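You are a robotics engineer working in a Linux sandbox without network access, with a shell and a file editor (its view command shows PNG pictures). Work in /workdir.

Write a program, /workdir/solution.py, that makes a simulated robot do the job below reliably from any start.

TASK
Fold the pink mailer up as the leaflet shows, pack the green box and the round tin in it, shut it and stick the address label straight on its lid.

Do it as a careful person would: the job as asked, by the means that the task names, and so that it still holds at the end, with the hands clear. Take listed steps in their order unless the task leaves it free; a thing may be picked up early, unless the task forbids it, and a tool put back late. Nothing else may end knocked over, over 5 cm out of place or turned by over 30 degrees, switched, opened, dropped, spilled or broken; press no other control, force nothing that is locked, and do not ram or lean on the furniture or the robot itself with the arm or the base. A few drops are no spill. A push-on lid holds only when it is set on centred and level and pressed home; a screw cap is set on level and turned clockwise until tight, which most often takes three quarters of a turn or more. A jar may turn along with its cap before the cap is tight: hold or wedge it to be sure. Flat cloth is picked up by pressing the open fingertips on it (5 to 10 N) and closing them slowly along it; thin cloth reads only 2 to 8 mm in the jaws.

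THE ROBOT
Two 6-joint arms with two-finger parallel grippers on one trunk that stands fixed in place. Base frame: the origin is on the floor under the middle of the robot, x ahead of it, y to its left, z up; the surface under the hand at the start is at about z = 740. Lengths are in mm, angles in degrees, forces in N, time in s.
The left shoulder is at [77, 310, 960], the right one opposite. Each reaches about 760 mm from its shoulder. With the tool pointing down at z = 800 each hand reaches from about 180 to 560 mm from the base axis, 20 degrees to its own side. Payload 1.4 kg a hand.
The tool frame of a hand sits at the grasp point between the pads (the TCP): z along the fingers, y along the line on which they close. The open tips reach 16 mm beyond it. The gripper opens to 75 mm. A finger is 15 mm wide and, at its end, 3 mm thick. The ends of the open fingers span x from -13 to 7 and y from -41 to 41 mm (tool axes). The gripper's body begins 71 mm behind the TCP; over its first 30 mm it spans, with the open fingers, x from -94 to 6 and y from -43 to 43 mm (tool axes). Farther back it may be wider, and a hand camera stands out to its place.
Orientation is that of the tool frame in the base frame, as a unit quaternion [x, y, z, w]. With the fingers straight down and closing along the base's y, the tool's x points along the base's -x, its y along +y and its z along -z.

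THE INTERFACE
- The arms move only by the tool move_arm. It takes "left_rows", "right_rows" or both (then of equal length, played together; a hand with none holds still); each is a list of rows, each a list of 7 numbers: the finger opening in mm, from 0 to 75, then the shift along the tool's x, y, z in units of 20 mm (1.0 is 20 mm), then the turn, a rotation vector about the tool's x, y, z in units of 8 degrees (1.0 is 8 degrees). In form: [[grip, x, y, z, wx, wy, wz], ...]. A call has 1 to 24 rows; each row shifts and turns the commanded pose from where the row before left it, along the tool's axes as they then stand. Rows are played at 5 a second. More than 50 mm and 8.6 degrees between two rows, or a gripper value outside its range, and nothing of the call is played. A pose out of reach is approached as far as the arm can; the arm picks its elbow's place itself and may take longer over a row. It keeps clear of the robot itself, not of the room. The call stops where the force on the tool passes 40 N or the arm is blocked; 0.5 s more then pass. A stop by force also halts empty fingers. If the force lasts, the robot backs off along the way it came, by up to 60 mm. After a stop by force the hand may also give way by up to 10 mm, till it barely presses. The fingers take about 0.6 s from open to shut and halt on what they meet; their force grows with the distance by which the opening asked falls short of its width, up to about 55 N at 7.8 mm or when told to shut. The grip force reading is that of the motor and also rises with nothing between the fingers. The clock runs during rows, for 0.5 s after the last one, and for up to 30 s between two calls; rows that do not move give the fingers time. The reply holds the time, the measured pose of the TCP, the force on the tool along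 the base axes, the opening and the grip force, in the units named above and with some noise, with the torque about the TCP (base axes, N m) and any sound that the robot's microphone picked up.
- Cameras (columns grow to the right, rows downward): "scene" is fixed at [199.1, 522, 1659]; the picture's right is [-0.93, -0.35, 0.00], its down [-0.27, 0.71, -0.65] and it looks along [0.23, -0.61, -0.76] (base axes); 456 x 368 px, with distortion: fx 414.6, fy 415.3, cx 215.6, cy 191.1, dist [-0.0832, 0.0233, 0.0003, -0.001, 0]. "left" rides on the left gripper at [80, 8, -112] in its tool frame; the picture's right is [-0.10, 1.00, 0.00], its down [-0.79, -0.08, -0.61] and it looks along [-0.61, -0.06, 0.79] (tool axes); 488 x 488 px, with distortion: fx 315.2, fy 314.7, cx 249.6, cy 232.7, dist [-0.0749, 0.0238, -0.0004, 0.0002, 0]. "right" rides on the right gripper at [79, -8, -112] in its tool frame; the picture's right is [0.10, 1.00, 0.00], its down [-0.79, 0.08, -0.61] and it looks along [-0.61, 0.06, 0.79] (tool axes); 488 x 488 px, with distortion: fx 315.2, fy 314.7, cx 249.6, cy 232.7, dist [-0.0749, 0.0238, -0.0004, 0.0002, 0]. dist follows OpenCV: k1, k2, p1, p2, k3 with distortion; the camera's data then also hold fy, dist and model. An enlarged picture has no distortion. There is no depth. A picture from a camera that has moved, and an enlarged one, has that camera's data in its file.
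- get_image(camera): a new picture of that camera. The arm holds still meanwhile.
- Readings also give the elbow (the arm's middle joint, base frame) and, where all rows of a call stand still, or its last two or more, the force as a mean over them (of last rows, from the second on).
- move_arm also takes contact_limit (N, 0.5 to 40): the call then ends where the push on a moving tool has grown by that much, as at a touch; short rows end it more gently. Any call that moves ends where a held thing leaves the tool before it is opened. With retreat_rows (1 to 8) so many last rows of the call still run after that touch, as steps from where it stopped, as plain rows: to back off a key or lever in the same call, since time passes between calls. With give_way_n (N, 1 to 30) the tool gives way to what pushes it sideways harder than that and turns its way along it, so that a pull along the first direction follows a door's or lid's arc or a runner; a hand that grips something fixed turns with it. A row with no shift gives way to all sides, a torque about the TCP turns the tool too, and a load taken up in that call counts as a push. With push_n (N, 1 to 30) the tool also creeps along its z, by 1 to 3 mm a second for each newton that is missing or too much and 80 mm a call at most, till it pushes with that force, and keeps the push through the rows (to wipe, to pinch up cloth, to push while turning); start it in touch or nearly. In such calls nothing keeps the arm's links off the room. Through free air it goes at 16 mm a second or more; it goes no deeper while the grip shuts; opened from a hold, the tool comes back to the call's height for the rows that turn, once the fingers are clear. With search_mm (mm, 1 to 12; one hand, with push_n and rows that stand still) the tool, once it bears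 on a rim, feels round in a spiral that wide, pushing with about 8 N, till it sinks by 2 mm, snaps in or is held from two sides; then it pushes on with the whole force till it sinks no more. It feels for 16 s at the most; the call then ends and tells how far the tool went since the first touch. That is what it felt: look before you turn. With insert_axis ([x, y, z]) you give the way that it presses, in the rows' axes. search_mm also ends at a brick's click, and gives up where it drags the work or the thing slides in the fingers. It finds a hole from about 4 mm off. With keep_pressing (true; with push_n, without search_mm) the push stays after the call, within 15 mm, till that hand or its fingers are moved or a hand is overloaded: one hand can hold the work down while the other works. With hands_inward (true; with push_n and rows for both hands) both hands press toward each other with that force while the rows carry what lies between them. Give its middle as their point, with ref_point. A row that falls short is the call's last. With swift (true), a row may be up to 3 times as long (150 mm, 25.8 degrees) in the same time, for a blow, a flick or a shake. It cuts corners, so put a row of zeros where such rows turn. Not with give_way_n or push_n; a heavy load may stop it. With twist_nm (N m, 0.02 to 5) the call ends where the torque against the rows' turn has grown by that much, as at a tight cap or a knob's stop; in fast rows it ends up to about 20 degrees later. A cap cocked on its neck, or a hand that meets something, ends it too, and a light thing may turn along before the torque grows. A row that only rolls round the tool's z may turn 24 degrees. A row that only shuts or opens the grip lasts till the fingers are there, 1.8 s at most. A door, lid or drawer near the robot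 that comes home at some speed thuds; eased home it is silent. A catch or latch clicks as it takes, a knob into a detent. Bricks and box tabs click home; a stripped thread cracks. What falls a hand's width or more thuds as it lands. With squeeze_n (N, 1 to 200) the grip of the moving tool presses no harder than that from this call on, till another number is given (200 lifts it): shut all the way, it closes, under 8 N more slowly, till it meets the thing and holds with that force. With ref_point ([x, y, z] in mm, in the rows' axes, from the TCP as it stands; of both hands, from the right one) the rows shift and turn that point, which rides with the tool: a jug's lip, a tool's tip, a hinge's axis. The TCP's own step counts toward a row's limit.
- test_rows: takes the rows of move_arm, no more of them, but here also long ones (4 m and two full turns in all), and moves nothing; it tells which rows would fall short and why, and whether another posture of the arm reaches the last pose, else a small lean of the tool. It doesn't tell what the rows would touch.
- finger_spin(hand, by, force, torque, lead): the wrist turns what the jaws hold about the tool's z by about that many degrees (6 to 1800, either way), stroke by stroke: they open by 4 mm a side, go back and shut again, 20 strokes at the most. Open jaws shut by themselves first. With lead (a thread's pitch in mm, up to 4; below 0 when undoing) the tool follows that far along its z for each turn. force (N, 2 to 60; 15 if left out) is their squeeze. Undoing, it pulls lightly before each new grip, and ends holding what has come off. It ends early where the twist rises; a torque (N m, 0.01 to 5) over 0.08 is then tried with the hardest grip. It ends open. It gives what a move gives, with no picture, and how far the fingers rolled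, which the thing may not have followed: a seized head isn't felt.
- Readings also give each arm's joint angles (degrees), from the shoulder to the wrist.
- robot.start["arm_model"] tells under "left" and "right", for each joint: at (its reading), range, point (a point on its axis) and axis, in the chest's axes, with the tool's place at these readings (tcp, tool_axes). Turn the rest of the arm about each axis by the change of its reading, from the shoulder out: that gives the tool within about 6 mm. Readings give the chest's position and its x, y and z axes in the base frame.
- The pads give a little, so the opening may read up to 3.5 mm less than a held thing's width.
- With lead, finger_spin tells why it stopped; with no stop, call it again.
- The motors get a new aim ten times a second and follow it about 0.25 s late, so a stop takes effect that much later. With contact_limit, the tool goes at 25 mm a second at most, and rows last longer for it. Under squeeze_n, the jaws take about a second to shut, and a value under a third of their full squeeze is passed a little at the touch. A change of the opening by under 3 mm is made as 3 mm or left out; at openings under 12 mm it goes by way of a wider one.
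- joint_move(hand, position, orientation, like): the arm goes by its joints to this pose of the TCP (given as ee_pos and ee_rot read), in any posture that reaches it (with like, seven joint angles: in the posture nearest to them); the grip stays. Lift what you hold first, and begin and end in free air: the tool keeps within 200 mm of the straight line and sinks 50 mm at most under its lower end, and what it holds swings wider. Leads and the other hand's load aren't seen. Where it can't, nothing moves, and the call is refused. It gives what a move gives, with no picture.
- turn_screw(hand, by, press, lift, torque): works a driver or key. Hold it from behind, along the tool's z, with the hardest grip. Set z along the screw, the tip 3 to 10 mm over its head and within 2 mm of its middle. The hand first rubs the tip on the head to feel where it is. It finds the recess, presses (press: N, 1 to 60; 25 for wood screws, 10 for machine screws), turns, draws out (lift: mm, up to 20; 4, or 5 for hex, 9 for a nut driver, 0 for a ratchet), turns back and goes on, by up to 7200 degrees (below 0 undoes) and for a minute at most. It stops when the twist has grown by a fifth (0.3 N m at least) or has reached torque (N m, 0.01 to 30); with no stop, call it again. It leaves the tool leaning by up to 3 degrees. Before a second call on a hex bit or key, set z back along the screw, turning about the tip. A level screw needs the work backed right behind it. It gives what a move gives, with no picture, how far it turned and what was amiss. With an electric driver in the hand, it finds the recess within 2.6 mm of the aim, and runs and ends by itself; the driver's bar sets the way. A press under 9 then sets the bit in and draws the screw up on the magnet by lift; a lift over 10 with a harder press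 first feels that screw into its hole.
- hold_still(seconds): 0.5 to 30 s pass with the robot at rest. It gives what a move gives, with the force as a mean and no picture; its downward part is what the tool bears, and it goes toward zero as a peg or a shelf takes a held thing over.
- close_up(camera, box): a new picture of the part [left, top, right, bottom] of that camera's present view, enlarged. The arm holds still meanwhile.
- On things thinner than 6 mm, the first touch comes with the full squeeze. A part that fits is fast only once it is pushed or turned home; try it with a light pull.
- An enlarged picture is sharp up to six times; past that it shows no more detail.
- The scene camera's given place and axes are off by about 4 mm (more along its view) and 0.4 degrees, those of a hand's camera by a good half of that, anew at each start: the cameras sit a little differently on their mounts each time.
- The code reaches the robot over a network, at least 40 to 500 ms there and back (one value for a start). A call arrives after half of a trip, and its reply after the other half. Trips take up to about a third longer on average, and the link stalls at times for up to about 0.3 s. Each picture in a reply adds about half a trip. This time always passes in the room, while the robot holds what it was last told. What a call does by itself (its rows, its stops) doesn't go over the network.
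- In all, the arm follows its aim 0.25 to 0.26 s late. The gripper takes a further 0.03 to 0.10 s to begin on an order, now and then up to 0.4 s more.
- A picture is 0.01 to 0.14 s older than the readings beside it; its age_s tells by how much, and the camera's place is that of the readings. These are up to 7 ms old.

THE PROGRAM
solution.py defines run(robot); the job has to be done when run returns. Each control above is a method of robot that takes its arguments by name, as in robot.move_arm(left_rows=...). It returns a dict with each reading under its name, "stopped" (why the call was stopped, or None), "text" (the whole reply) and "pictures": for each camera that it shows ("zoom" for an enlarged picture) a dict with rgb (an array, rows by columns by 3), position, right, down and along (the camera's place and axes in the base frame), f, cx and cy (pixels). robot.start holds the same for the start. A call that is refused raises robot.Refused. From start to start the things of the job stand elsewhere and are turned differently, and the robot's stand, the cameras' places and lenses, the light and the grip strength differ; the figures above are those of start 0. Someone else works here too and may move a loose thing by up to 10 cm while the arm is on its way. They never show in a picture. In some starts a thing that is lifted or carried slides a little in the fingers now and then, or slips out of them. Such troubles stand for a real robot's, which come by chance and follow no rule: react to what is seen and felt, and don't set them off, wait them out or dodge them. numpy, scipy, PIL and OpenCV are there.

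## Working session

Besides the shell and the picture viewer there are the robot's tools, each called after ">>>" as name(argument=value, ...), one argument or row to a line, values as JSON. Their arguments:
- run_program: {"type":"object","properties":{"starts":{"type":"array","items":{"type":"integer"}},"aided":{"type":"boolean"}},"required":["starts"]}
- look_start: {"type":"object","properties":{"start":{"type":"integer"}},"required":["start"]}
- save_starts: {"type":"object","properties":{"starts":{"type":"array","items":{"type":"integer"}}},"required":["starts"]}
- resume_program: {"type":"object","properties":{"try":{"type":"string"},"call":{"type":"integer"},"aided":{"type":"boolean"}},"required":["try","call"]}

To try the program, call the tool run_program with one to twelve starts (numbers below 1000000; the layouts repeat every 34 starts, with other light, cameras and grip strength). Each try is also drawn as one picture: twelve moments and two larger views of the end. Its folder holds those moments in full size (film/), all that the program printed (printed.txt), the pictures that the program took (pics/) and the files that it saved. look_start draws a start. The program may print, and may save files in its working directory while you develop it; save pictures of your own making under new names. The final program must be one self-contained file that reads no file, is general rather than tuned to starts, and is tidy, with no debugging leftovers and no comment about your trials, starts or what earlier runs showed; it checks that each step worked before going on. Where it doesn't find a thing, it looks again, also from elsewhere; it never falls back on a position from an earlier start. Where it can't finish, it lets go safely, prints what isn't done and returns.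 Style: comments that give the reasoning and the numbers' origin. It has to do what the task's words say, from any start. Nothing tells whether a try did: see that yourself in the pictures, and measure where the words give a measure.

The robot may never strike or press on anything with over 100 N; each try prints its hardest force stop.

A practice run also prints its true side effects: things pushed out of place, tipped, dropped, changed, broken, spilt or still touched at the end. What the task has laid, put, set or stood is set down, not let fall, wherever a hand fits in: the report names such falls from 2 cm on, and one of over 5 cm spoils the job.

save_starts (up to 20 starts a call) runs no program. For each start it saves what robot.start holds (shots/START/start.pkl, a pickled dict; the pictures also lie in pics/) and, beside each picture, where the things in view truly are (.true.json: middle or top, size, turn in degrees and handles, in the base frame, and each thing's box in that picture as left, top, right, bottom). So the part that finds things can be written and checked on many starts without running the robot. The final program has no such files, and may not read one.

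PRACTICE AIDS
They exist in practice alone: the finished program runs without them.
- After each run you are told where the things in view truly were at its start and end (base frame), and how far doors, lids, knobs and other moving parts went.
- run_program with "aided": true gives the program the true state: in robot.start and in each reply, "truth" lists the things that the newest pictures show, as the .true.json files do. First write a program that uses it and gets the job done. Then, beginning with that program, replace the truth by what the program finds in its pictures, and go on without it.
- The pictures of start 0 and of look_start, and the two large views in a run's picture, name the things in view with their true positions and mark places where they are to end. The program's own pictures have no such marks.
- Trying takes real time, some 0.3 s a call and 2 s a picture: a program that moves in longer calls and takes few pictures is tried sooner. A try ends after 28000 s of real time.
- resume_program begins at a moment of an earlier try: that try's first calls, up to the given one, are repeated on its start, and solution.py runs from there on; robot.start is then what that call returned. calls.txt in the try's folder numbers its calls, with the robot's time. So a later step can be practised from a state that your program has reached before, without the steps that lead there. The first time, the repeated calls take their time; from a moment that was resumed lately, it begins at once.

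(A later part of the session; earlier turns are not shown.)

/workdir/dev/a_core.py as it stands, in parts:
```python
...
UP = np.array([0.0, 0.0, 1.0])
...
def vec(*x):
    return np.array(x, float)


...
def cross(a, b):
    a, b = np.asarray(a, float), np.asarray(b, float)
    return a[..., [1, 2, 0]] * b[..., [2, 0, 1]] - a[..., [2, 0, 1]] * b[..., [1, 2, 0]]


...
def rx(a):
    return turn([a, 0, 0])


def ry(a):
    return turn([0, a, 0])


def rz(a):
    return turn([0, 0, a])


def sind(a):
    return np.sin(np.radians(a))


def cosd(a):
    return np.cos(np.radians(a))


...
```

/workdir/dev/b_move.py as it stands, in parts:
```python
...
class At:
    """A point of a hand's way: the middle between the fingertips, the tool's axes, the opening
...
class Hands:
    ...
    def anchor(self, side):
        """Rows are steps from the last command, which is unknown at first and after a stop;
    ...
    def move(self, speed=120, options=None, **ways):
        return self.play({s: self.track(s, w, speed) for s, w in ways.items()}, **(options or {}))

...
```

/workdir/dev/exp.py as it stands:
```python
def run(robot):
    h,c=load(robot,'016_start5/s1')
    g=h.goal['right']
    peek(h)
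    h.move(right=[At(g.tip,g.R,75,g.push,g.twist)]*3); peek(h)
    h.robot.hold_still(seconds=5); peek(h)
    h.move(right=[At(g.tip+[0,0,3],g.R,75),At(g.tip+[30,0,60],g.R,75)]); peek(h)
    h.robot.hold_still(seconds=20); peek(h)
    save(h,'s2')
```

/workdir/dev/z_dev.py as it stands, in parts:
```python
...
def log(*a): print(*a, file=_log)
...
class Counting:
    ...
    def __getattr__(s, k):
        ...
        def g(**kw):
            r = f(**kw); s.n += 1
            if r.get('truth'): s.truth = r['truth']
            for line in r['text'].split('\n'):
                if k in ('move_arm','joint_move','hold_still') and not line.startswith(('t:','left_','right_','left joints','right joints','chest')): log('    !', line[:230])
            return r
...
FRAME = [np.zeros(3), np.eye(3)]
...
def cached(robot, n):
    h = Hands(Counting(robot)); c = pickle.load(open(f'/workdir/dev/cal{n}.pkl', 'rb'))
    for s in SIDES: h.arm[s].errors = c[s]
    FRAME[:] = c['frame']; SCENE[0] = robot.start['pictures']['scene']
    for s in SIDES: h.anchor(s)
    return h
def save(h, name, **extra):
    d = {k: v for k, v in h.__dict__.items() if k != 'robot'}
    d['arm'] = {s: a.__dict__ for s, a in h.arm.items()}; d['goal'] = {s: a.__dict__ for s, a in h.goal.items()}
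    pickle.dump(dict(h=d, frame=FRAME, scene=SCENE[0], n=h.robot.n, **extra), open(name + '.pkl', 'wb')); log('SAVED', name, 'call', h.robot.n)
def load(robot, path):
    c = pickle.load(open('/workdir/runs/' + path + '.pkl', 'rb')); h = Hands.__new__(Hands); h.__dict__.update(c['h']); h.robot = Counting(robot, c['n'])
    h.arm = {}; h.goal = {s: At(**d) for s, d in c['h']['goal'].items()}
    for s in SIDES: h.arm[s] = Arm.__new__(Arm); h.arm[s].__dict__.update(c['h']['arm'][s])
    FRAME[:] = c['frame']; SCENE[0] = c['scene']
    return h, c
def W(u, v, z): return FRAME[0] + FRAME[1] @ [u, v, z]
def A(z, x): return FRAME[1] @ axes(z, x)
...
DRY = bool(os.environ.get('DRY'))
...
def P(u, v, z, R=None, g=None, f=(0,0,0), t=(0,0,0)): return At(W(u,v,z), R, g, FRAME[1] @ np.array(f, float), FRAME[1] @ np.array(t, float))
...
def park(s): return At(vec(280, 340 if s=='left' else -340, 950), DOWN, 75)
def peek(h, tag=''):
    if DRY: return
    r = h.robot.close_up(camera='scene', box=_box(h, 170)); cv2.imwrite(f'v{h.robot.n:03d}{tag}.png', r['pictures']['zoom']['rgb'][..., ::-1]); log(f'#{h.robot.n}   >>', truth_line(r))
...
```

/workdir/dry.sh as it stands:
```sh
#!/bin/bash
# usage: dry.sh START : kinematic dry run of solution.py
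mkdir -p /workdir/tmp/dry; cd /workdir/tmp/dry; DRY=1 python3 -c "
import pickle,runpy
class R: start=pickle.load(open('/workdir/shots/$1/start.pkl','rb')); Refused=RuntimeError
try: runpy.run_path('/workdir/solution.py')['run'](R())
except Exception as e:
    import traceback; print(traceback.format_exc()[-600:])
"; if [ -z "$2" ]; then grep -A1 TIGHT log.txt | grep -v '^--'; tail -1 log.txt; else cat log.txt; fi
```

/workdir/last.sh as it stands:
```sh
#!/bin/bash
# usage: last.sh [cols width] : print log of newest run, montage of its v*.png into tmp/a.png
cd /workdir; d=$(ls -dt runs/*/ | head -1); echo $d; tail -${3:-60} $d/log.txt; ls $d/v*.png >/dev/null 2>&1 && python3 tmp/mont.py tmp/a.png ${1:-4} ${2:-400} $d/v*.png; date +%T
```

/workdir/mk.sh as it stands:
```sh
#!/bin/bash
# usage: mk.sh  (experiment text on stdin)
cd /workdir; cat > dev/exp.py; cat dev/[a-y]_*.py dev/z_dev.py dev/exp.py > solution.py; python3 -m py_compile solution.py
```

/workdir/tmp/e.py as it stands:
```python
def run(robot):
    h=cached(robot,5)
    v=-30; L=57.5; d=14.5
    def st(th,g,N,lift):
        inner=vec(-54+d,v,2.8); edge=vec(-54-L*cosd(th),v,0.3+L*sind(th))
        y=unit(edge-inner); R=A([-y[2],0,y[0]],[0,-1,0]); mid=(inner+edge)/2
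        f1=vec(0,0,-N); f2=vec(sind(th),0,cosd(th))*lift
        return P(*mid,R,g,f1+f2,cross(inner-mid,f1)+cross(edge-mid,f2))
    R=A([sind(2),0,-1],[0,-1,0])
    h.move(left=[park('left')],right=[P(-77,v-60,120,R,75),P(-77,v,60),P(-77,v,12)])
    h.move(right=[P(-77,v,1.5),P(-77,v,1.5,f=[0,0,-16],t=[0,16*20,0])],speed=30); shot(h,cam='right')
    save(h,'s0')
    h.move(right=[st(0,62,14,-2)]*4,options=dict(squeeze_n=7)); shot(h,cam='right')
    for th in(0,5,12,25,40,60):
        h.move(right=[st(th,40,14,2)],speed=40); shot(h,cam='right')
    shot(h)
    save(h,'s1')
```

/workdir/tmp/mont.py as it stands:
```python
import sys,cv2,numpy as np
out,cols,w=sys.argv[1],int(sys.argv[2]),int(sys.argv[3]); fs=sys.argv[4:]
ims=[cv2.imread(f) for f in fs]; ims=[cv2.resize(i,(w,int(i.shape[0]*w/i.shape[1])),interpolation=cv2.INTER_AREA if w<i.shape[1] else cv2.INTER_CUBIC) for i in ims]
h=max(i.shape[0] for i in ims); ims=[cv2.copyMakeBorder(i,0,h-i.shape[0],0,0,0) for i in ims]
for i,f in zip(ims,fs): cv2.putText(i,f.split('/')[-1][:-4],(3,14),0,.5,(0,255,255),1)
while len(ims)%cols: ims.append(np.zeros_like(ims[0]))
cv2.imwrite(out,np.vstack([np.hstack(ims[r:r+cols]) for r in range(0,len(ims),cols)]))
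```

View /workdir/tmp/a.png

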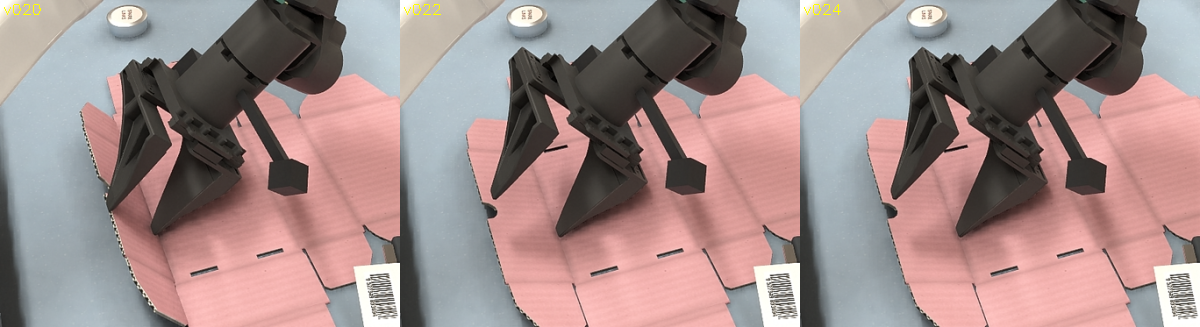

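```bash
cd /workdir; ./mk.sh <<'E'
def run(robot):
    if DRY: h=cached(robot,5); h.move(left=[park('left')],right=[P(-77,-90,120,A([0,0,-1],[0,-1,0]),75)])
    else:
        h,c=load(robot,'016_start5/s1'); g=h.goal['right']
        h.move(right=[At(g.tip,g.R,75,g.push,g.twist)]*3+[At(g.tip+[0,0,3],g.R,75)])
    FRAME[0]=FRAME[0]+[6.5,1,0]
    R=A([sind(15),0,-cosd(15)],[0,-1,0]); RL=A([0,0,-1],[0,1,0]); v=-30
    h.move(right=[P(-60,v,55,A([0,0,-1],[0,-1,0]),0),P(-118,v,55,R),P(-118,v,4)],left=[P(0,175,100,RL,70),P(0,175,12)])
    h.move(left=[P(0,175,3),P(0,175,3,f=[0,0,-20])],speed=30); peek(h); save(h,'s2')
    def arc(th,s=18):
        e=vec(-54-57.5*cosd(th),v,1.4+57.5*sind(th)); z=vec(sind(15),0,-cosd(15)); n=vec(cosd(15),0,sind(15))
        return P(*(e+z*s-n*4),R,0,3*vec(sind(th),0,cosd(th))+(2*n if th<45 else 0))
    last=21
    for top in(70,95,120,140):
        h.move(right=[arc(t) for t in np.arange(last,top+1,7.)],speed=50); peek(h)
        last=top-50
        h.move(right=[P(*(FRAME[1].T@(arc(t).tip-FRAME[0]))) for t in np.arange(top,last-1,-10.)],speed=70); peek(h)
    save(h,'s3')
E
./dry.sh 5
```

```text
    TIGHT body -3 arms 44
#2 r [-118.  -30.    4.] q [ 67.  21. 139.  11. 108. -29.] l [  0. 175.  12.] q [ 44.  34. 110.  30.  90. -41.]
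    TIGHT body 9 arms 0
#4 r [-72.9 -30.   37. ] q [ 58.  17. 132.  17. 109. -38.]
    TIGHT body 8 arms 3
#5 r [-107.2  -30.     2.6] q [ 64.  22. 138.  10. 107. -31.]
    TIGHT body 14 arms -15
#6 r [-53.2 -30.   40.5] q [ 55.  19. 129.  17. 108. -42.]
    TIGHT body 21 arms -15
#7 r [-93.9 -30.   23.6] q [ 62.  18. 136.  16. 107. -34.]
    TIGHT body 26 arms -24
#8 r [-28.9 -30.   35.1] q [ 51.  22. 125.  17. 107. -45.]
    TIGHT body 43 arms -24
#9 r [-72.9 -30.   37. ] q [ 58.  18. 132.  19. 107. -38.]
    TIGHT body 49 arms -24
#10 r [ -9.2 -30.   19.9] q [ 49.  27. 123.  15. 106. -47.]
    TIGHT body 64 arms -22
#11 r [-53.2 -30.   40.5] q [ 55.  19. 129.  20. 106. -41.]
SAVED s3 call 11
```

```bash
cd /workdir; cat >> dev/z_dev.py <<'E'
def O(az, pitch=0, lean=0):
    """camera side at azimuth az (mailer frame); pitch: top towards camera side; lean: top towards az+90"""
    return FRAME[1] @ rz(az) @ rx(-lean) @ ry(pitch) @ np.diag([1., -1, -1])
E
python3 - <<'E'
s=open('/workdir/dev/exp.py').read()
s=s.replace("R=A([sind(15),0,-cosd(15)],[0,-1,0]); RL=A([0,0,-1],[0,1,0]); v=-30","R=O(-90,15,-10); RL=O(90,18); v=-45").replace("15),0,-cosd(15)); n=vec(cosd(15),0,sind(15))","10),0,-cosd(10)); n=vec(cosd(10),0,sind(10))")
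open('/workdir/tmp/e.py','w').write(s)
E
./mk.sh <tmp/e.py; ./dry.sh 5
```

```text
    TIGHT body 4 arms 72
#2 r [-118.  -45.    4.] q [ 55.  11. 153.  -4.  93. -41.] l [  0. 175.  12.] q [ 37.  25. 125.  13.  76. -47.]
    TIGHT body 13 arms 93
#5 r [-108.8  -45.     2.6] q [ 54.  12. 152.  -4.  92. -42.]
SAVED s3 call 11
```

```bash
cd /workdir; sed -i 's/O(-90,15,-10)/O(-90,12,-2)/; s/sind(10),0,-cosd(10)); n=vec(cosd(10),0,sind(10))/sind(2),0,-cosd(2)); n=vec(cosd(2),0,sind(2))/' tmp/e.py; ./mk.sh <tmp/e.py; ./dry.sh 5
```

```text
SAVED s3 call 11
```

>>> resume_program(
  try="runs/016_start5",
  call=19,
  aided=true,
)

```text
start 5: the program ran to its end; ended at 51 s after 20 calls; force stops 0; side effects: mo mailer left inner is still touched; picture: runs/018_start5/film.png
truly, at the start (base frame, mm): pink mailer middle [338.0, -79.0, 741.0], turned -88.0 degrees; green box middle [502.0, 187.0, 749.0], turned -137.0 degrees; pink mailer inside top [342.0, -79.0, 743.0], turned -88.0 degrees; round tin middle [325.0, 218.0, 748.0], turned -100.0 degrees; address label middle [443.0, -295.0, 815.0], turned -103.0 degrees; pink mailer left front ear middle [252.0, 26.0, 741.0], turned to -0.0 degrees (shut 90.0, open 0.0); pink mailer left wall top middle [332.0, 70.0, 741.0], turned to 0.0 degrees (shut 90.0, open 0.0); pink mailer left inner wall middle [331.0, 102.0, 741.0], turned to 0.0 degrees (shut 90.0, open 0.0); pink mailer left outer wall middle [333.0, 38.0, 741.0], turned to -0.0 degrees (shut 90.0, open 0.0); pink mailer right front ear middle [260.0, -191.0, 741.0], turned to -0.0 degrees (shut 90.0, open 0.0); pink mailer right outer wall middle [342.0, -197.0, 741.0], turned to -0.0 degrees (shut 90.0, open 0.0); pink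 mailer front wall middle [255.0, -82.0, 741.0], turned to 0.0 degrees (shut 90.0, open 0.0); pink mailer right wall top middle [343.0, -229.0, 741.0], turned to 0.0 degrees (shut 90.0, open 0.0); pink mailer left back ear middle [415.0, 32.0, 741.0], turned to 0.0 degrees (shut 90.0, open 0.0); pink mailer right inner wall middle [344.0, -261.0, 741.0], turned to 0.0 degrees (shut 90.0, open 0.0); pink mailer right back ear middle [423.0, -185.0, 741.0], turned to 0.0 degrees (shut 90.0, open 0.0)
truly, at the end (base frame, mm): pink mailer middle [341.0, -81.0, 742.0], turned -89.0 degrees; green box middle [502.0, 187.0, 749.0], turned -137.0 degrees; pink mailer inside top [345.0, -81.0, 743.0], turned -89.0 degrees; round tin middle [325.0, 218.0, 748.0], turned -100.0 degrees; address label middle [443.0, -295.0, 815.0], turned -103.0 degrees; pink mailer left inner wall middle [338.0, 101.0, 741.0], turned to 0.3 degrees (shut 90.0, open 0.0); pink mailer left wall top middle [338.0, 69.0, 741.0], turned to -0.3 degrees (shut 90.0, open 0.0); pink mailer left outer wall middle [339.0, 37.0, 742.0], turned to -0.0 degrees (shut 90.0, open 0.0); pink mailer front wall middle [259.0, -82.0, 748.0], turned to 12.3 degrees (shut 90.0, open 0.0); pink mailer right front ear middle [262.0, -190.0, 747.0], turned to 0.0 degrees (shut 90.0, open 0.0); pink mailer right outer wall middle [343.0, -198.0, 742.0], turned to 0.2 degrees (shut 90.0, open 0.0); pink mailer left front ear middle [258.0, 27.0, 747.0], turned to 0.0 degrees (shut 90.0, open 0.0); pink mailer left back ear middle [421.0, 29.0, 742.0], turned to 0.0 degrees (shut 90.0, open 0.0); pink mailer right wall top middle [343.0, -230.0, 742.0], turned to -0.0 degrees (shut 90.0, open 0.0); pink mailer right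 inner wall middle [344.0, -262.0, 742.0], turned to -0.0 degrees (shut 90.0, open 0.0); pink mailer back wall middle [424.0, -79.0, 742.0], turned to -0.0 degrees (shut 90.0, open 0.0)
truly, parts that move: pink mailer left front ear turns from 90 (shut) to 0 (open) degrees: -0 at the start, -0 to -0 on the way, 0 at the end; pink mailer left wall top turns from 90 (shut) to 0 (open) degrees: 0 at the start, -0.5 to 0 on the way, -0.3 at the end; pink mailer left inner wall turns from 90 (shut) to 0 (open) degrees: 0 at the start, -0.3 to 0.3 on the way, 0.3 at the end; pink mailer left outer wall turns from 90 (shut) to 0 (open) degrees: -0 at the start, -0 to 0.1 on the way, -0 at the end; pink mailer right front ear turns from 90 (shut) to 0 (open) degrees: -0 at the start, -0 to -0 on the way, 0 at the end; pink mailer right outer wall turns from 90 (shut) to 0 (open) degrees: -0 at the start, -0 to 0.2 on the way, 0.2 at the end; pink mailer front wall turns from 90 (shut) to 0 (open) degrees: 0 at the start, 0 to 50.8 on the way, 12.3 at the end; pink mailer right wall top turns from 90 (shut) to 0 (open) degrees: 0 at the start, 0 to 0 on the way, -0 at the end
```

```bash
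cd /workdir; ./last.sh 5 300
```

```text
runs/018_start5/
#20 23.4 R at [-66.8 -27.3  32.9] d [-5.2  2.7  3.5] r [-0.2  1.5 -0.5] F [ 4.   3.1 -1.6] w 74.9 g 0.1 
#21 27.5 R at [-115.   -44.7    5.7] d [3.  0.3 1.7] r [ 0.1 -0.5 -0.3] F [-0.9 -0.1  0.1] w 15.0 g 0.1 
#21 27.5 L at [  0.2 175.7  14.9] d [0.2 0.7 2.9] r [-0.2 -0.3  0.1] F [-1.1  0.6  1.4] w 72.0 g 0.0 
#22 30.1 L at [ -1.6 177.3   2. ] d [-1.6  2.3 -1. ] r [0.2 0.6 0.3] F [ 1.2 -2.3 14.8] w 71.9 g 0.0 
#23   >> M[341.0, -81.0, 742.0] 1.0 tilt 0 F=3
SAVED s2 call 23
#24 32.7 R at [-55.6 -35.9  43.8] d [21.5  9.1  6.5] r [ 1.6 -4.8 -0.3] F [-2.4 -0.7  0. ] 
#25   >> M[341.0, -81.0, 742.0] 1.0 tilt 0 F=12
#26 34.9 R at [-106.4  -43.3    6.4] d [5.  1.7 3.5] r [ 0.4 -0.7 -0.1] F [ 1.7 -0.6  4.7] 
#27   >> M[341.0, -81.0, 742.0] 1.0 tilt 0 F=4
#28 38.1 R at [-34.8 -36.9  48. ] d [22.5  8.1  7.2] r [ 1.4 -5.2 -0.3] F [-2.2 -0.8  0.4] 
#29   >> M[341.0, -81.0, 742.0] 1.0 tilt 0 F=12
#30 40.3 R at [-98.7 -45.7  23.6] d [-0.7 -0.7 -0.3] r [-0.2  0.4  0.1] F [1.9 0.4 0.2] 
#31   >> M[341.0, -81.0, 742.0] 1.0 tilt 0 F=12
#32 43.5 R at [-15.3 -40.4  40.5] d [17.8  4.6  5.1] r [ 0.9 -4.3 -0.3] F [-1.5 -0.5 -0.5] 
#33   >> M[341.0, -81.0, 742.0] 1.0 tilt 0 F=12
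#34 45.7 R at [-77.  -45.2  36.1] d [ 0.1 -0.2 -1.2] r [-0.3  0.3 -0. ] F [2.5 0.  1.1] 
#35   >> M[341.0, -81.0, 742.0] 1.0 tilt 0 F=12
#36 48.9 R at [ -3.9 -43.   21.3] d [9.4 2.  1.1] r [ 0.2 -2.4 -0.1] F [-1.4 -0.   0.5] 
#37   >> M[341.0, -81.0, 742.0] 1.0 tilt 0 F=12
#38 51.1 R at [-56.8 -44.8  40.1] d [ 0.6  0.2 -0.6] r [-0.1  0.2  0.2] F [ 2.8  1.7 -0.3] 
#39   >> M[341.0, -81.0, 742.0] 1.0 tilt 0 F=12
SAVED s3 call 39
11:00:42
```

View /workdir/tmp/a.png

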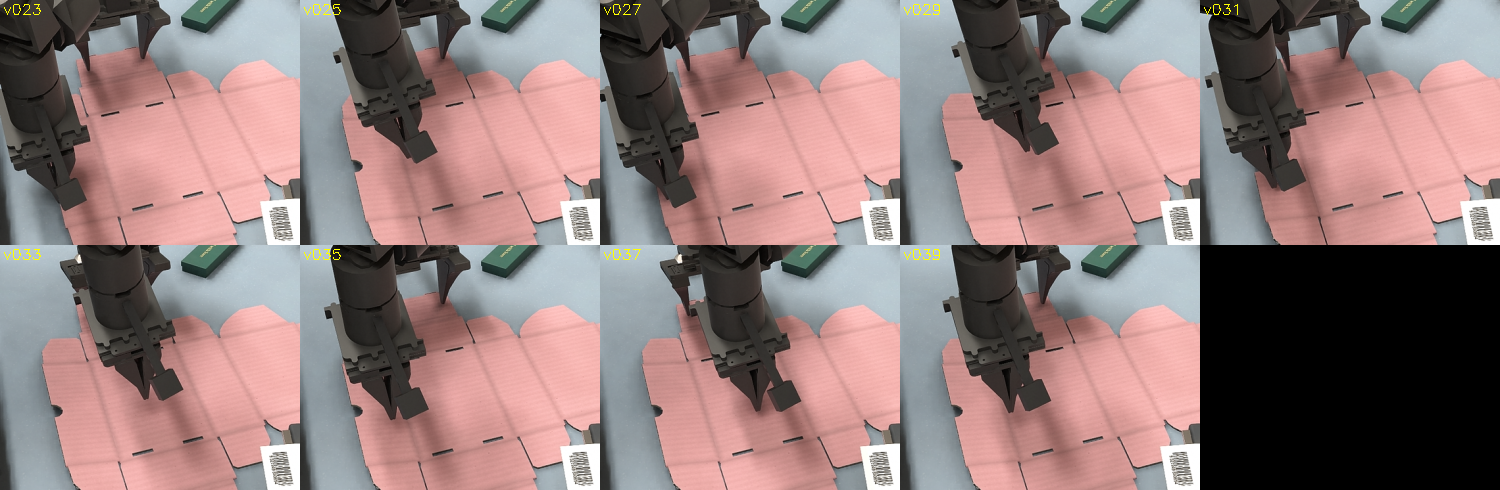

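```bash
cd /workdir; ./mk.sh <<'E'
def run(robot):
    h,c=load(robot,'018_start5/s3')
    FRAME[:]=[vec(341,-81,740),rz(1.2)]
    R=O(-90,12,-2); v=-45
    h.move(right=[P(-119,v,45,R),P(-119,v,1)],options=dict(squeeze_n=200)); peek(h); save(h,'s2')
    def arc(th,s=10,k=1):
        e=vec(-54-57.5*cosd(th),v,1.4+57.5*sind(th)); n=vec(1,0,0)
        return P(*(e-[0,0,s]-n*(4 if k else 8)),R,0,k*(3*vec(sind(th),0,cosd(th))+(3*n if th<45 else 0)))
    h.move(right=[P(-114,v,1,f=[5,0,0])],speed=20); peek(h)
    last=12
    for top in(70,95,120,140):
        h.move(right=[arc(t,10 if t<40 else 16) for t in np.arange(last,top+1,7.)],speed=40); peek(h)
        last=top-75 if top>90 else 20
        h.move(right=[arc(t,16,0) for t in np.arange(top,last-1,-10.)],speed=50); peek(h)
    save(h,'s3')
E
```

```text
(no output)
```

>>> resume_program(
  try="runs/018_start5",
  call=39,
  aided=true,
)

```text
start 5: the program ran to its end; ended at 84 s after 20 calls; force stops 0; side effects: mo mailer left inner is still touched; picture: runs/019_start5/film.png
truly, at the start (base frame, mm): pink mailer middle [338.0, -79.0, 741.0], turned -88.0 degrees; green box middle [502.0, 187.0, 749.0], turned -137.0 degrees; pink mailer inside top [342.0, -79.0, 743.0], turned -88.0 degrees; round tin middle [325.0, 218.0, 748.0], turned -100.0 degrees; address label middle [443.0, -295.0, 815.0], turned -103.0 degrees; pink mailer left front ear middle [252.0, 26.0, 741.0], turned to -0.0 degrees (shut 90.0, open 0.0); pink mailer left wall top middle [332.0, 70.0, 741.0], turned to 0.0 degrees (shut 90.0, open 0.0); pink mailer left inner wall middle [331.0, 102.0, 741.0], turned to 0.0 degrees (shut 90.0, open 0.0); pink mailer left outer wall middle [333.0, 38.0, 741.0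], turned to -0.0 degrees (shut 90.0, open 0.0); pink mailer right front ear middle [260.0, -191.0, 741.0], turned to -0.0 degrees (shut 90.0, open 0.0); pink mailer right outer wall middle [342.0, -197.0, 741.0], turned to -0.0 degrees (shut 90.0, open 0.0); pink mailer front wall middle [255.0, -82.0, 741.0], turned to 0.0 degrees (shut 90.0, open 0.0); pink mailer right wall top middle [343.0, -229.0, 741.0], turned to 0.0 degrees (shut 90.0, open 0.0); pink mailer left back ear middle [415.0, 32.0, 741.0], turned to 0.0 degrees (shut 90.0, open 0.0); pink mailer right inner wall middle [344.0, -261.0, 741.0], turned to 0.0 degrees (shut 90.0, open 0.0); pink mailer right back ear middle [423.0, -185.0, 741.0], turned to 0.0 degrees (shut 90.0, open 0.0)
truly, at the end (base frame, mm): pink mailer middle [357.0, -78.0, 742.0], turned -85.0 degrees; green box middle [502.0, 187.0, 749.0], turned -137.0 degrees; pink mailer inside top [361.0, -78.0, 743.0], turned -85.0 degrees; round tin middle [325.0, 218.0, 748.0], turned -100.0 degrees; address label middle [443.0, -295.0, 815.0], turned -103.0 degrees; pink mailer left inner wall middle [340.0, 103.0, 741.0], turned to 0.5 degrees (shut 90.0, open 0.0); pink mailer left wall top middle [343.0, 71.0, 741.0], turned to -0.4 degrees (shut 90.0, open 0.0); pink mailer front wall middle [276.0, -86.0, 751.0], turned to 18.4 degrees (shut 90.0, open 0.0); pink mailer left outer wall middle [346.0, 39.0, 742.0], turned to -0.0 degrees (shut 90.0, open 0.0); pink mailer right front ear middle [287.0, -194.0, 750.0], turned to 0.0 degrees (shut 90.0, open 0.0); pink mailer left back ear middle [428.0, 38.0, 742.0], turned to 0.2 degrees (shut 90.0, open 0.0); pink mailer right outer wall middle [368.0, -195.0, 742.0], turned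 to 0.0 degrees (shut 90.0, open 0.0); pink mailer right wall top middle [371.0, -227.0, 742.0], turned to -0.0 degrees (shut 90.0, open 0.0); pink mailer right inner wall middle [374.0, -259.0, 742.0], turned to 0.0 degrees (shut 90.0, open 0.0); pink mailer left lid wing middle [512.0, 35.0, 742.0], turned to 0.2 degrees (shut 90.0, open 0.0); pink mailer back wall middle [440.0, -70.0, 742.0], turned to -0.1 degrees (shut 90.0, open 0.0)
truly, parts that move: pink mailer left front ear turns from 90 (shut) to 0 (open) degrees: -0 at the start, -0 to -0 on the way, 0 at the end; pink mailer left wall top turns from 90 (shut) to 0 (open) degrees: 0 at the start, -0.5 to 1.4 on the way, -0.4 at the end; pink mailer left inner wall turns from 90 (shut) to 0 (open) degrees: 0 at the start, -0.3 to 1.6 on the way, 0.5 at the end; pink mailer left outer wall turns from 90 (shut) to 0 (open) degrees: -0 at the start, -0 to 0.6 on the way, -0 at the end; pink mailer right front ear turns from 90 (shut) to 0 (open) degrees: -0 at the start, -0 to -0 on the way, 0 at the end; pink mailer right outer wall turns from 90 (shut) to 0 (open) degrees: -0 at the start, -0 to 0.2 on the way, 0 at the end; pink mailer front wall turns from 90 (shut) to 0 (open) degrees: 0 at the start, 0 to 50.8 on the way, 18.4 at the end; pink mailer right wall top turns from 90 (shut) to 0 (open) degrees: 0 at the start, 0 to 0 on the way, -0 at the end
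```

```bash
cd /workdir; ./last.sh 5 300
```

```text
runs/019_start5/
    TIGHT body 14 arms 87
#40 52.8 R at [-117.5  -42.6    3.3] d [1.5 2.4 2.3] r [0.  0.3 0.3] F [ 1.2 -0.   2.8] 
#41   >> M[341.0, -81.0, 742.0] 1.0 tilt 0 F=12
SAVED s2 call 41
#42 54.2 R at [-105.2  -46.     3.5] d [ 8.8 -1.   2.5] r [-0.3 -1.8 -0.4] F [-5.7 -1.3 -1.3] 
#43   >> M[346.0, -80.0, 742.0] 2.0 tilt 0 F=12
#44 57.2 R at [-84.7 -46.1  38.6] d [-5.2 -1.1 -0.2] r [-0.2  0.7 -0.1] F [-5.2 -1.4 -0.4] 
#45   >> M[354.0, -78.0, 750.0] 5.0 tilt 3 Li=2 Lt=1 F=38
#46 60.4 R at [-114.3  -43.9    7.5] d [1.7 1.1 2.4] r [ 0.2  0.1 -0. ] F [ 0.2 -1.4  1.7] 
#47   >> M[355.0, -79.0, 742.0] 5.0 tilt 0 F=18
#48 63.8 R at [-35.8 -37.4  49.3] d [22.2  7.6  6.4] r [ 1.6 -5.1 -0.4] F [-2.9 -0.8 -0.1] 
#49   >> M[357.0, -78.0, 742.0] 5.0 tilt 0 F=18
#50 67.8 R at [-113.2  -43.6   12.5] d [1.  1.4 2.7] r [0.1 0.3 0.1] F [ 0.8 -0.7  0.8] 
#51   >> M[357.0, -78.0, 742.0] 5.0 tilt 0 F=18
#52 72.0 R at [-13.  -40.1  41.2] d [18.   4.9  5.1] r [ 0.9 -4.2 -0.3] F [-1.2 -0.4  1. ] 
#53   >> M[357.0, -78.0, 742.0] 5.0 tilt 0 F=18
#54 75.9 R at [-99.  -43.7  30.1] d [-0.1  1.3  0.7] r [-0.3  0.4  0.3] F [1.7 0.5 0.6] 
#55   >> M[357.0, -78.0, 742.0] 5.0 tilt 0 F=18
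#56 79.7 R at [ -5.2 -43.1  27.6] d [11.4  1.9  2.2] r [ 0.  -2.7 -0.2] F [-2.5 -0.9  0.2] 
#57   >> M[357.0, -78.0, 742.0] 5.0 tilt 0 F=18
#58 83.7 R at [-81.7 -44.3  40. ] d [-0.   0.7  0.5] r [-0.1  0.5 -0.1] F [0.7 0.3 0.2] 
#59   >> M[357.0, -78.0, 742.0] 5.0 tilt 0 F=18
SAVED s3 call 59
11:09:42
```

View /workdir/tmp/a.png

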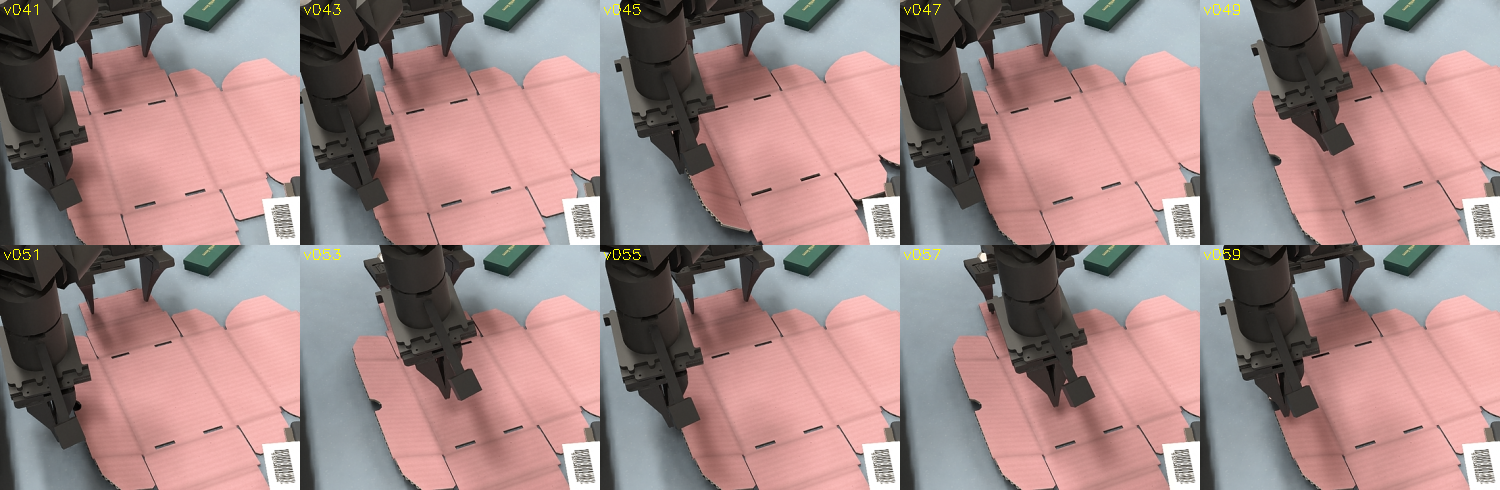

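```bash
cd /workdir; cat >> dev/z_dev.py <<'E'
def T(h, name): return next((t for t in h.robot.truth if t['name'] == ('pink mailer ' + name).strip()), None)
def sync(h):
    if DRY: return
    peek(h); m = T(h, ''); yaw = m['yaw'] + 90
    for a, b in (('left inner wall', 'right inner wall'), ('left back ear', 'right back ear'), ('left front ear', 'right front ear')):
        if T(h, a) and T(h, b):
            d = np.subtract(T(h, a)['centre'], T(h, b)['centre']); y2 = np.degrees(np.arctan2(-d[0], d[1]))
            if abs(y2 - yaw) < 0.9: yaw = y2; break
    FRAME[:] = [vec(*m['centre'][:2], 740), rz(yaw)]
def pinch(h, side, H, out, L, th0, lean, az, pitch=0, d=None, N=24, squeeze=14, show=True, hover=20):
    """H: hinge point (u,v); out: azimuth of flap"""
    o = vec(cosd(out), sind(out), 0); H = vec(*H, 1.4)
    d = 70 - L*cosd(th0) if d is None else d
    I = H - d*o + [0,0,1.4]; s = max(L*sind(th0) - 1.4, -2.5) + 1.4
    sg = np.sign(-o @ [cosd(az+90), sind(az+90), 0])
    def st(th, g, n, lift=1):
        E = H + L*(cosd(th)*o + sind(th)*UP); D = np.linalg.norm(E-I)
        phi = np.degrees(np.arctan2((E-I)[2], (E-I)@o) - np.arcsin(s/D)); y = cosd(phi)*o + sind(phi)*UP
        mid = I + y*np.sqrt(D*D - s*s)/2
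        return phi, P(*mid, O(az, pitch, sg*phi), g, [0,0,-n], cross(I-mid, [0,0,-n]) + lift*cross(E-I, 2*(cosd(th)*UP - sind(th)*o)))
    R = O(az, pitch, -sg*1.5); m = I + 37.5*o
    h.move(**{side: [P(*m[:2], L*sind(th0)+hover, R, 75), P(*m[:2], 10)]}, options=dict(squeeze_n=200))
    h.move(**{side: [P(*m[:2], 2), P(*m[:2], 2, f=[0,0,-N], t=cross(-25*o, [0,0,-N]))]}, speed=40)
    g = h.goal[side]
    h.move(**{side: [At(g.tip, g.R, 0, g.push, g.twist)]*5}, options=dict(squeeze_n=squeeze))
    way = []
    for th in np.arange(th0+2, 150, 4.):
        phi, at = st(th, 0, N)
        if phi > lean: break
        way.append(at)
    log('   to theta', th-4)
    h.move(**{side: way}, speed=40)
    if show: peek(h)
    g = way[-1]
    h.move(**{side: [At(g.tip, g.R, 75, g.push, g.twist)]*2 + [At(g.tip + [0,0,3], g.R), P(*m[:2], 65, R)]}, options=dict(squeeze_n=200))
E
./mk.sh <<'E'
def run(robot):
    h=cached(robot,5)
    h.move(left=[park('left')],right=[P(-77,-90,120,O(-90,12),75)])
    th=0
    for k in range(4):
        pinch(h,'right',(-54,-30),180,57.5,th,48,-90,12); sync(h)
        th=(20+15*k) if DRY else T(h,'front wall')['now']
        save(h,f's{k}')
E
./dry.sh 5 all | cut -c1-100
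```

```text
rm/_rotation.pyx", line 1159, in scipy.spatial.transform._rotation.Rotation.from_matrix
    u, s, vh = gufunc(a, signature=signature)
               ~~~~~~^^^^^^^^^^^^^^^^^^^^^^^^
    raise LinAlgError("SVD did not converge")
numpy.linalg.LinAlgError: SVD did not converge

#1 l [-41.9 421.2 210. ] q [ -9.  -5. 111.  69.  90.  -7.] r [-77. -90. 120.] q [ 37.  -4. 131.  44.
#2 r [-79. -30.  10.] q [ 48.  19. 136.  13.  87. -46.]
    TIGHT body 2 arms 99
#3 r [-79. -30.   2.] q [ 49.  25. 140.  15.  83. -45.]
#4 r [-79. -30.   2.] q [ 49.  25. 140.  15.  83. -45.]
   to theta 58.0
#5 r [-63.  -30.   26.5] q [ 32.  63.  82.  58.  67. -73.]
#6 r [-79. -30.  65.] q [ 48.   9. 132.  27.  87. -46.]
SAVED s0 call 6
#7 r [-75.5 -30.   10. ] q [ 48.  19. 136.  13.  87. -47.]
    TIGHT body 5 arms 99
#8 r [-75.5 -30.    2. ] q [ 48.  25. 139.  15.  83. -46.]
#9 r [-75.5 -30.    2. ] q [ 48.  25. 139.  15.  83. -46.]
   to theta 82.0
#10 r [-57.3 -30.   24. ] q [ 32.  64.  80.  59.  68. -74.]
#11 r [-75.5 -30.   65. ] q [ 48.   9. 131.  27.  87. -47.]
SAVED s1 call 11
#12 r [-68.6 -30.   10. ] q [ 47.  20. 134.  14.  87. -48.]
    TIGHT body 11 arms 99
#13 r [-68.6 -30.    2. ] q [ 47.  26. 138.  16.  83. -47.]
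#14 r [-68.6 -30.    2. ] q [ 47.  26. 138.  16.  83. -47.]
   to theta 109.0
#15 r [-45.3 -30.   18.1] q [ 31.  67.  76.  59.  68. -74.]
#16 r [-68.6 -30.   65. ] q [ 47.  10. 130.  28.  87. -48.]
SAVED s2 call 16
#17 r [-58.5 -30.   10. ] q [ 46.  21. 132.  15.  86. -49.]
#18 r [-58.5 -30.    2. ] q [ 46.  28. 136.  17.  83. -48.]
#19 r [-58.5 -30.    2. ] q [ 46.  28. 136.  17.  83. -48.]
   to theta 144.0/workdir/solution.py:399: RuntimeWarning: invalid value encountered in arcsin
  phi = np.degrees(np.arctan2((E-I)[2], (E-I)@o) - np.arcsin(s/D)); y = cosd(phi)*o + sind(phi)*UP
/workdir/solution.py:400: RuntimeWarning: invalid value encountered in sqrt
  mid = I + y*np.sqrt(D*D - s*s)/2
numpy/linalg/_linalg.py:2431: RuntimeWarning: invalid value encountered in det
  r = _umath_linalg.det(a, signature=signature)
```

```bash
cd /workdir; python3 - <<'E'
s=open('dev/z_dev.py').read()
s=s.replace("np.arcsin(s/D))","np.arcsin(min(s/D,.98)))").replace("np.sqrt(D*D - s*s)","np.sqrt(max(D*D - s*s,1))").replace("np.arange(th0+2, 150, 4.)","np.arange(th0+2, 135, 4.)")
open('dev/z_dev.py','w').write(s)
E
./mk.sh <<'E'
def run(robot):
    h=cached(robot,5)
    h.move(left=[park('left')],right=[P(-20,-90,120,O(-90,12),75),P(-20,0,10)])
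    h.move(right=[P(-20,0,2),P(-20,0,2,f=[0,0,-10]),P(0,10,2,f=[3,1,-10]),P(0,10,2),P(0,10,40)],speed=40)
    if DRY: FRAME[0]=W(20,10,0)
    sync(h)
    th=0
    for k in range(4):
        pinch(h,'right',(-54,-30),180,57.5,th,48,-90,8); sync(h)
        th=(20+15*k) if DRY else T(h,'front wall')['now']
        save(h,f's{k}')
E
./dry.sh 5
```

```text
   ~~~~~^^^^^^^^^^^^^^^^^^^^^^^^^^^^^^^^^^^^^^^^^^
  File "/workdir/solution.py", line 413, in pinch
    h.move(**{side: way}, speed=40)
    ~~~~~~^^^^^^^^^^^^^^^^^^^^^^^^^
  File "/workdir/solution.py", line 237, in move
    return self.play({s: self.track(s, w, speed) for s, w in ways.items()}, **(options or {}))
                         ~~~~~~~~~~^^^^^^^^^^^^^
  File "/workdir/solution.py", line 204, in track
    raise Failed(f"the {side} arm cannot reach {np.round(at.tip)} ({np.round(q)})")
<run_path>.Failed: the right arm cannot reach [ 314. -100.  758.] ([ 33.  69.  61.  89.  66. -70.])

   to theta 109.0
```

>>> run_program(
  starts=[5],
  aided=true,
)

```text
start 5: the program crashed; ended at 58 s after 23 calls; force stops 1, the hardest at 40 N; side effects: mo mailer is still touched; mo mailer front is still touched; picture: runs/020_start5/film.png
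truly, at the start (base frame, mm): pink mailer middle [338.0, -79.0, 741.0], turned -88.0 degrees; green box middle [502.0, 187.0, 749.0], turned -137.0 degrees; pink mailer inside top [342.0, -79.0, 743.0], turned -88.0 degrees; round tin middle [325.0, 218.0, 748.0], turned -100.0 degrees; address label middle [443.0, -295.0, 815.0], turned -103.0 degrees; pink mailer left front ear middle [252.0, 26.0, 741.0], turned to -0.0 degrees (shut 90.0, open 0.0); pink mailer left wall top middle [332.0, 70.0, 741.0], turned to 0.0 degrees (shut 90.0, open 0.0); pink mailer left inner wall middle [331.0, 102.0, 741.0], turned to 0.0 degrees (shut 90.0, open 0.0); pink mailer left outer wall middle [333.0, 38.0, 741.0], turned to -0.0 degrees (shut 90.0, open 0.0); pink mailer right front ear middle [260.0, -191.0, 741.0], turned to -0.0 degrees (shut 90.0, open 0.0); pink mailer right outer wall middle [342.0, -197.0, 741.0], turned to -0.0 degrees (shut 90.0, open 0.0); pink mailer front wall middle [255.0, -82.0, 741.0], turned to 0.0 degrees (shut 90.0, open 0.0); pink mailer right wall top middle [343.0, -229.0, 741.0], turned to 0.0 degrees (shut 90.0, open 0.0); pink mailer left back ear middle [415.0, 32.0, 741.0], turned to 0.0 degrees (shut 90.0, open 0.0); pink mailer right inner wall middle [344.0, -261.0, 741.0], turned to 0.0 degrees (shut 90.0, open 0.0); pink mailer right back ear middle [423.0, -185.0, 741.0], turned to 0.0 degrees (shut 90.0, open 0.0)
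truly, at the end (base frame, mm): pink mailer middle [363.0, -73.0, 741.0], turned -88.0 degrees; green box middle [502.0, 187.0, 749.0], turned -137.0 degrees; pink mailer inside top [367.0, -73.0, 743.0], turned -88.0 degrees; round tin middle [325.0, 218.0, 748.0], turned -100.0 degrees; address label middle [443.0, -295.0, 815.0], turned -103.0 degrees; pink mailer front wall middle [304.0, -75.0, 770.0], turned to 81.4 degrees (shut 90.0, open 0.0); pink mailer right front ear middle [308.0, -184.0, 769.0], turned to 0.0 degrees (shut 90.0, open 0.0); pink mailer right outer wall middle [367.0, -190.0, 742.0], turned to 0.6 degrees (shut 90.0, open 0.0); pink mailer right wall top middle [368.0, -223.0, 742.0], turned to -0.1 degrees (shut 90.0, open 0.0); pink mailer back wall middle [446.0, -70.0, 742.0], turned to 0.0 degrees (shut 90.0, open 0.0); pink mailer left front ear middle [300.0, 33.0, 769.0], turned to 0.1 degrees (shut 90.0, open 0.0); pink mailer right back ear middle [448.0, -179.0, 742.0], turned to 0.3 degrees (shut 90.0, open 0.0); pink mailer left outer wall middle [358.0, 44.0, 742.0], turned to 0.5 degrees (shut 90.0, open 0.0); pink mailer right inner wall middle [369.0, -255.0, 742.0], turned to -0.0 degrees (shut 90.0, open 0.0); pink mailer left wall top middle [357.0, 77.0, 742.0], turned to -0.1 degrees (shut 90.0, open 0.0); pink mailer left back ear middle [440.0, 39.0, 742.0], turned to 0.9 degrees (shut 90.0, open 0.0)
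truly, parts that move: pink mailer left front ear turns from 90 (shut) to 0 (open) degrees: -0 at the start, -0 to 0.1 on the way, 0.1 at the end; pink mailer left wall top turns from 90 (shut) to 0 (open) degrees: 0 at the start, -0.1 to 0 on the way, -0.1 at the end; pink mailer left inner wall turns from 90 (shut) to 0 (open) degrees: 0 at the start, 0 to 0 on the way, 0 at the end; pink mailer left outer wall turns from 90 (shut) to 0 (open) degrees: -0 at the start, -0 to 0.8 on the way, 0.5 at the end; pink mailer right front ear turns from 90 (shut) to 0 (open) degrees: -0 at the start, -0 to -0 on the way, 0 at the end; pink mailer right outer wall turns from 90 (shut) to 0 (open) degrees: -0 at the start, -0 to 0.6 on the way, 0.6 at the end; pink mailer front wall turns from 90 (shut) to 0 (open) degrees: 0 at the start, 0 to 81.4 on the way, 81.4 at the end; pink mailer right wall top turns from 90 (shut) to 0 (open) degrees: 0 at the start, -0.1 to 0 on the way, -0.1 at the end
Traceback (most recent call last):
  File "solution.py", line 425, in run
    pinch(h,'right',(-54,-30),180,57.5,th,48,-90,8); sync(h)
    ~~~~~^^^^^^^^^^^^^^^^^^^^^^^^^^^^^^^^^^^^^^^^^^
  File "solution.py", line 413, in pinch
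    h.move(**{side: way}, speed=40)
    ~~~~~~^^^^^^^^^^^^^^^^^^^^^^^^^
  File "solution.py", line 237, in move
    return self.play({s: self.track(s, w, speed) for s, w in ways.items()}, **(options or {}))
                         ~~~~~~~~~~^^^^^^^^^^^^^
  File "solution.py", line 204, in track
    raise Failed(f"the {side} arm cannot reach {np.round(at.tip)} ({np.round(q)})")
<run_path>.Failed: the right arm cannot reach [ 321. -105.  759.] ([ 32.  68.  61.  88.  67. -70.])
```

```bash
cd /workdir; ./last.sh 5 300
```

```text
runs/020_start5/
#3 6.3 L at [-41.4 421.9 211.7] d [0.4 0.7 1.7] r [ 0.2  0.2 -0.2] F [-0.2  0.4  1. ] w 75.0 g 0.0 
#3 6.3 R at [-20.9  -1.   10. ] d [-0.9 -1.  -0. ] r [ 0.  -0.1  0.6] F [-2.9 -5.5  1.5] w 75.0 g 0.1 
#4 10.5 R at [ 0.4  9.4 36.1] d [ 0.4 -0.6 -3.9] r [-0.5 -0.2  0.2] F [ 2.   3.3 -3.3] w 75.0 g 0.1 
#5   >> M[348.0, -74.0, 742.0] 2.0 tilt 0
#6 12.3 R at [-75.5 -28.5  11. ] d [3.5 1.5 1. ] r [ 0.3 -0.6  0.2] F [1.2 0.5 1.1] w 75.0 g 0.0 
#7 15.1 R at [-82.2 -31.2  -1.4] d [-3.2 -1.2 -3.4] r [0.  0.8 0.2] F [ 1.5  1.7 21.9] w 75.0 g 0.1 
    ! stops so far: 1, the hardest at 40 N
    ! stopped in row 1 (right hand): the force on the tool passed its limit at 40 N (the readings are from after the stop); the commanded pose is now the measured one
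#8 16.3 R at [-74.3 -28.9   2.3] d [4.7 1.1 0.3] r [-0.2 -1.   0.6] F [ 0.4  1.3 -0.9] w 68.0 g 0.1 stopped in row 1 (right hand): the force on the tool passed its limit at 40 N (the readings are from after the stop); the commanded pose is now the measured one
    ! stops so far: 1, the hardest at 40 N
   to theta 58.0
    ! stops so far: 1, the hardest at 40 N
#10 23.1 R at [-65.7 -31.5  18.6] d [-2.7 -1.5 -7.9] r [-0.4 -0.4  1.2] F [-5.2 -0.7 20.9] w 54.3 g 9.2 
#11   >> M[351.0, -73.0, 741.0] 2.0 tilt 0 F=50
    ! stops so far: 1, the hardest at 40 N
#12 28.1 R at [-78.9 -29.   64. ] d [ 0.1  1.  -1. ] r [0.  0.4 0.2] F [ 2.1  2.7 -0.7] w 75.0 g 0.0 
#13   >> M[352.0, -73.0, 742.0] 2.0 tilt 0 F=20
SAVED s0 call 13
    ! stops so far: 1, the hardest at 40 N
#14 29.6 R at [-75.3 -27.3  11.6] d [0.1 2.7 1.6] r [ 0.2  0.  -0.2] F [-1.3 -0.6  1.5] w 75.0 g 0.0 
    ! stops so far: 1, the hardest at 40 N
#15 32.5 R at [-82.5 -29.6  -0.8] d [-7.1  0.4 -2.8] r [-0.1  1.2  0.2] F [-1.2  1.  21.6] w 74.9 g 0.1 
    ! stops so far: 1, the hardest at 40 N
#16 38.9 R at [-80.9 -30.5  -1.8] d [-5.6 -0.5 -3.8] r [-0.2  0.8  0.5] F [ 0.7  2.2 20.3] w 65.1 g 12.6 
   to theta 82.5
    ! stops so far: 1, the hardest at 40 N
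#17 42.7 R at [-63.3 -31.   17.7] d [-6.2 -1.  -6.1] r [-0.3  0.9  1. ] F [-5.9 -2.3 21.2] w 49.8 g 11.8 
#18   >> M[354.0, -73.0, 741.0] 2.0 tilt 0 F=73
    ! stops so far: 1, the hardest at 40 N
#19 47.6 R at [-76.3 -30.5  63.8] d [-1.  -0.5 -1.2] r [0.1 0.4 0.1] F [1.5 2.1 1.1] w 74.8 g 0.0 
#20   >> M[367.0, -73.0, 742.0] 2.0 tilt 0 F=34 Lo=1 Lbe=1
SAVED s1 call 20
    ! stops so far: 1, the hardest at 40 N
#21 49.1 R at [-68.7 -27.3  12.6] d [0.3 2.7 2.6] r [ 0.2 -0.2  0. ] F [ 0.4 -0.4  2.1] w 74.8 g 0.2 
    ! stops so far: 1, the hardest at 40 N
#22 52.0 R at [-76.  -29.6  -1.2] d [-6.9  0.4 -3.2] r [0.1 1.2 0.2] F [-1.1  0.6 23.3] w 74.8 g 0.0 
    ! stops so far: 1, the hardest at 40 N
#23 58.4 R at [-60.1 -28.2  -1.8] d [ 9.   1.8 -3.8] r [ 0.  -2.3  0.7] F [ 5.   1.1 17.5] w 15.9 g 10.3 
   to theta 108.2
11:18:55
```

View /workdir/tmp/a.png

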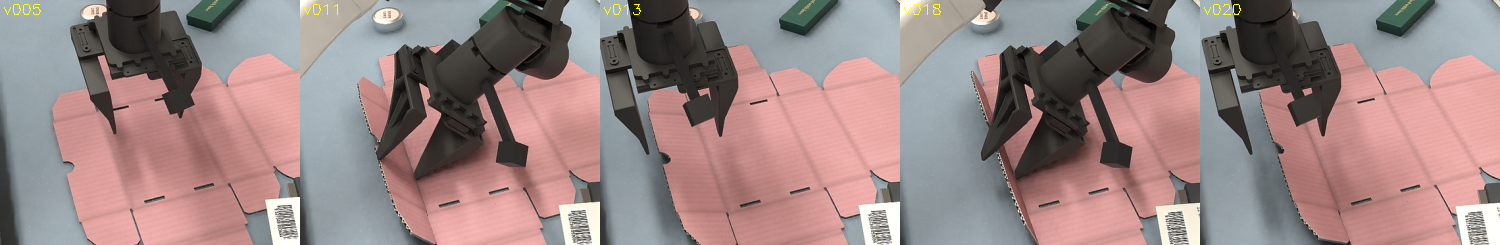

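```bash
cd /workdir; sed -i "s/if k in ('move_arm','joint_move','hold_still') and not line.startswith(('t:',/if k in ('move_arm','joint_move','hold_still') and not line.startswith(('t:','stops so far',/" dev/z_dev.py; ./mk.sh <<'E'
def run(robot):
    h,c=load(robot,'020_start5/s1'); h.reply=robot.start; h.robot.n=23; h.goal['right'].grip=0; h.anchor('right'); sync(h)
    v=-30
    def at(lean,g,N=8,z=8,du=0):
        return P(-54+du+z*sind(lean),v,1.4+z*cosd(lean),O(-90,20,lean),g,[0,0,-N])
    for lean in(0,15,30,45):
        h.move(right=[at(0,75,0,12),at(0,0,0,12),at(0,0,0,12)] if lean==0 else [P(-64,v,3,O(-90,20,0),75),P(-64,v,3,f=[0,0,-12]),P(-60,v,3,g=30,f=[0,0,-12]),P(-54,v,3,g=4,f=[0,0,-12]),at(0,20,0,14),at(0,0,0,14)],options=dict(squeeze_n=40),speed=50)
        h.move(right=[at(lean,0,8,14)],speed=50); peek(h)
        h.move(right=[at(lean,40,0,14),at(0,75,0,14,-15)],speed=50,options=dict(squeeze_n=200)); sync(h)
    save(h,'s2')
E
```

```text
(no output)
```

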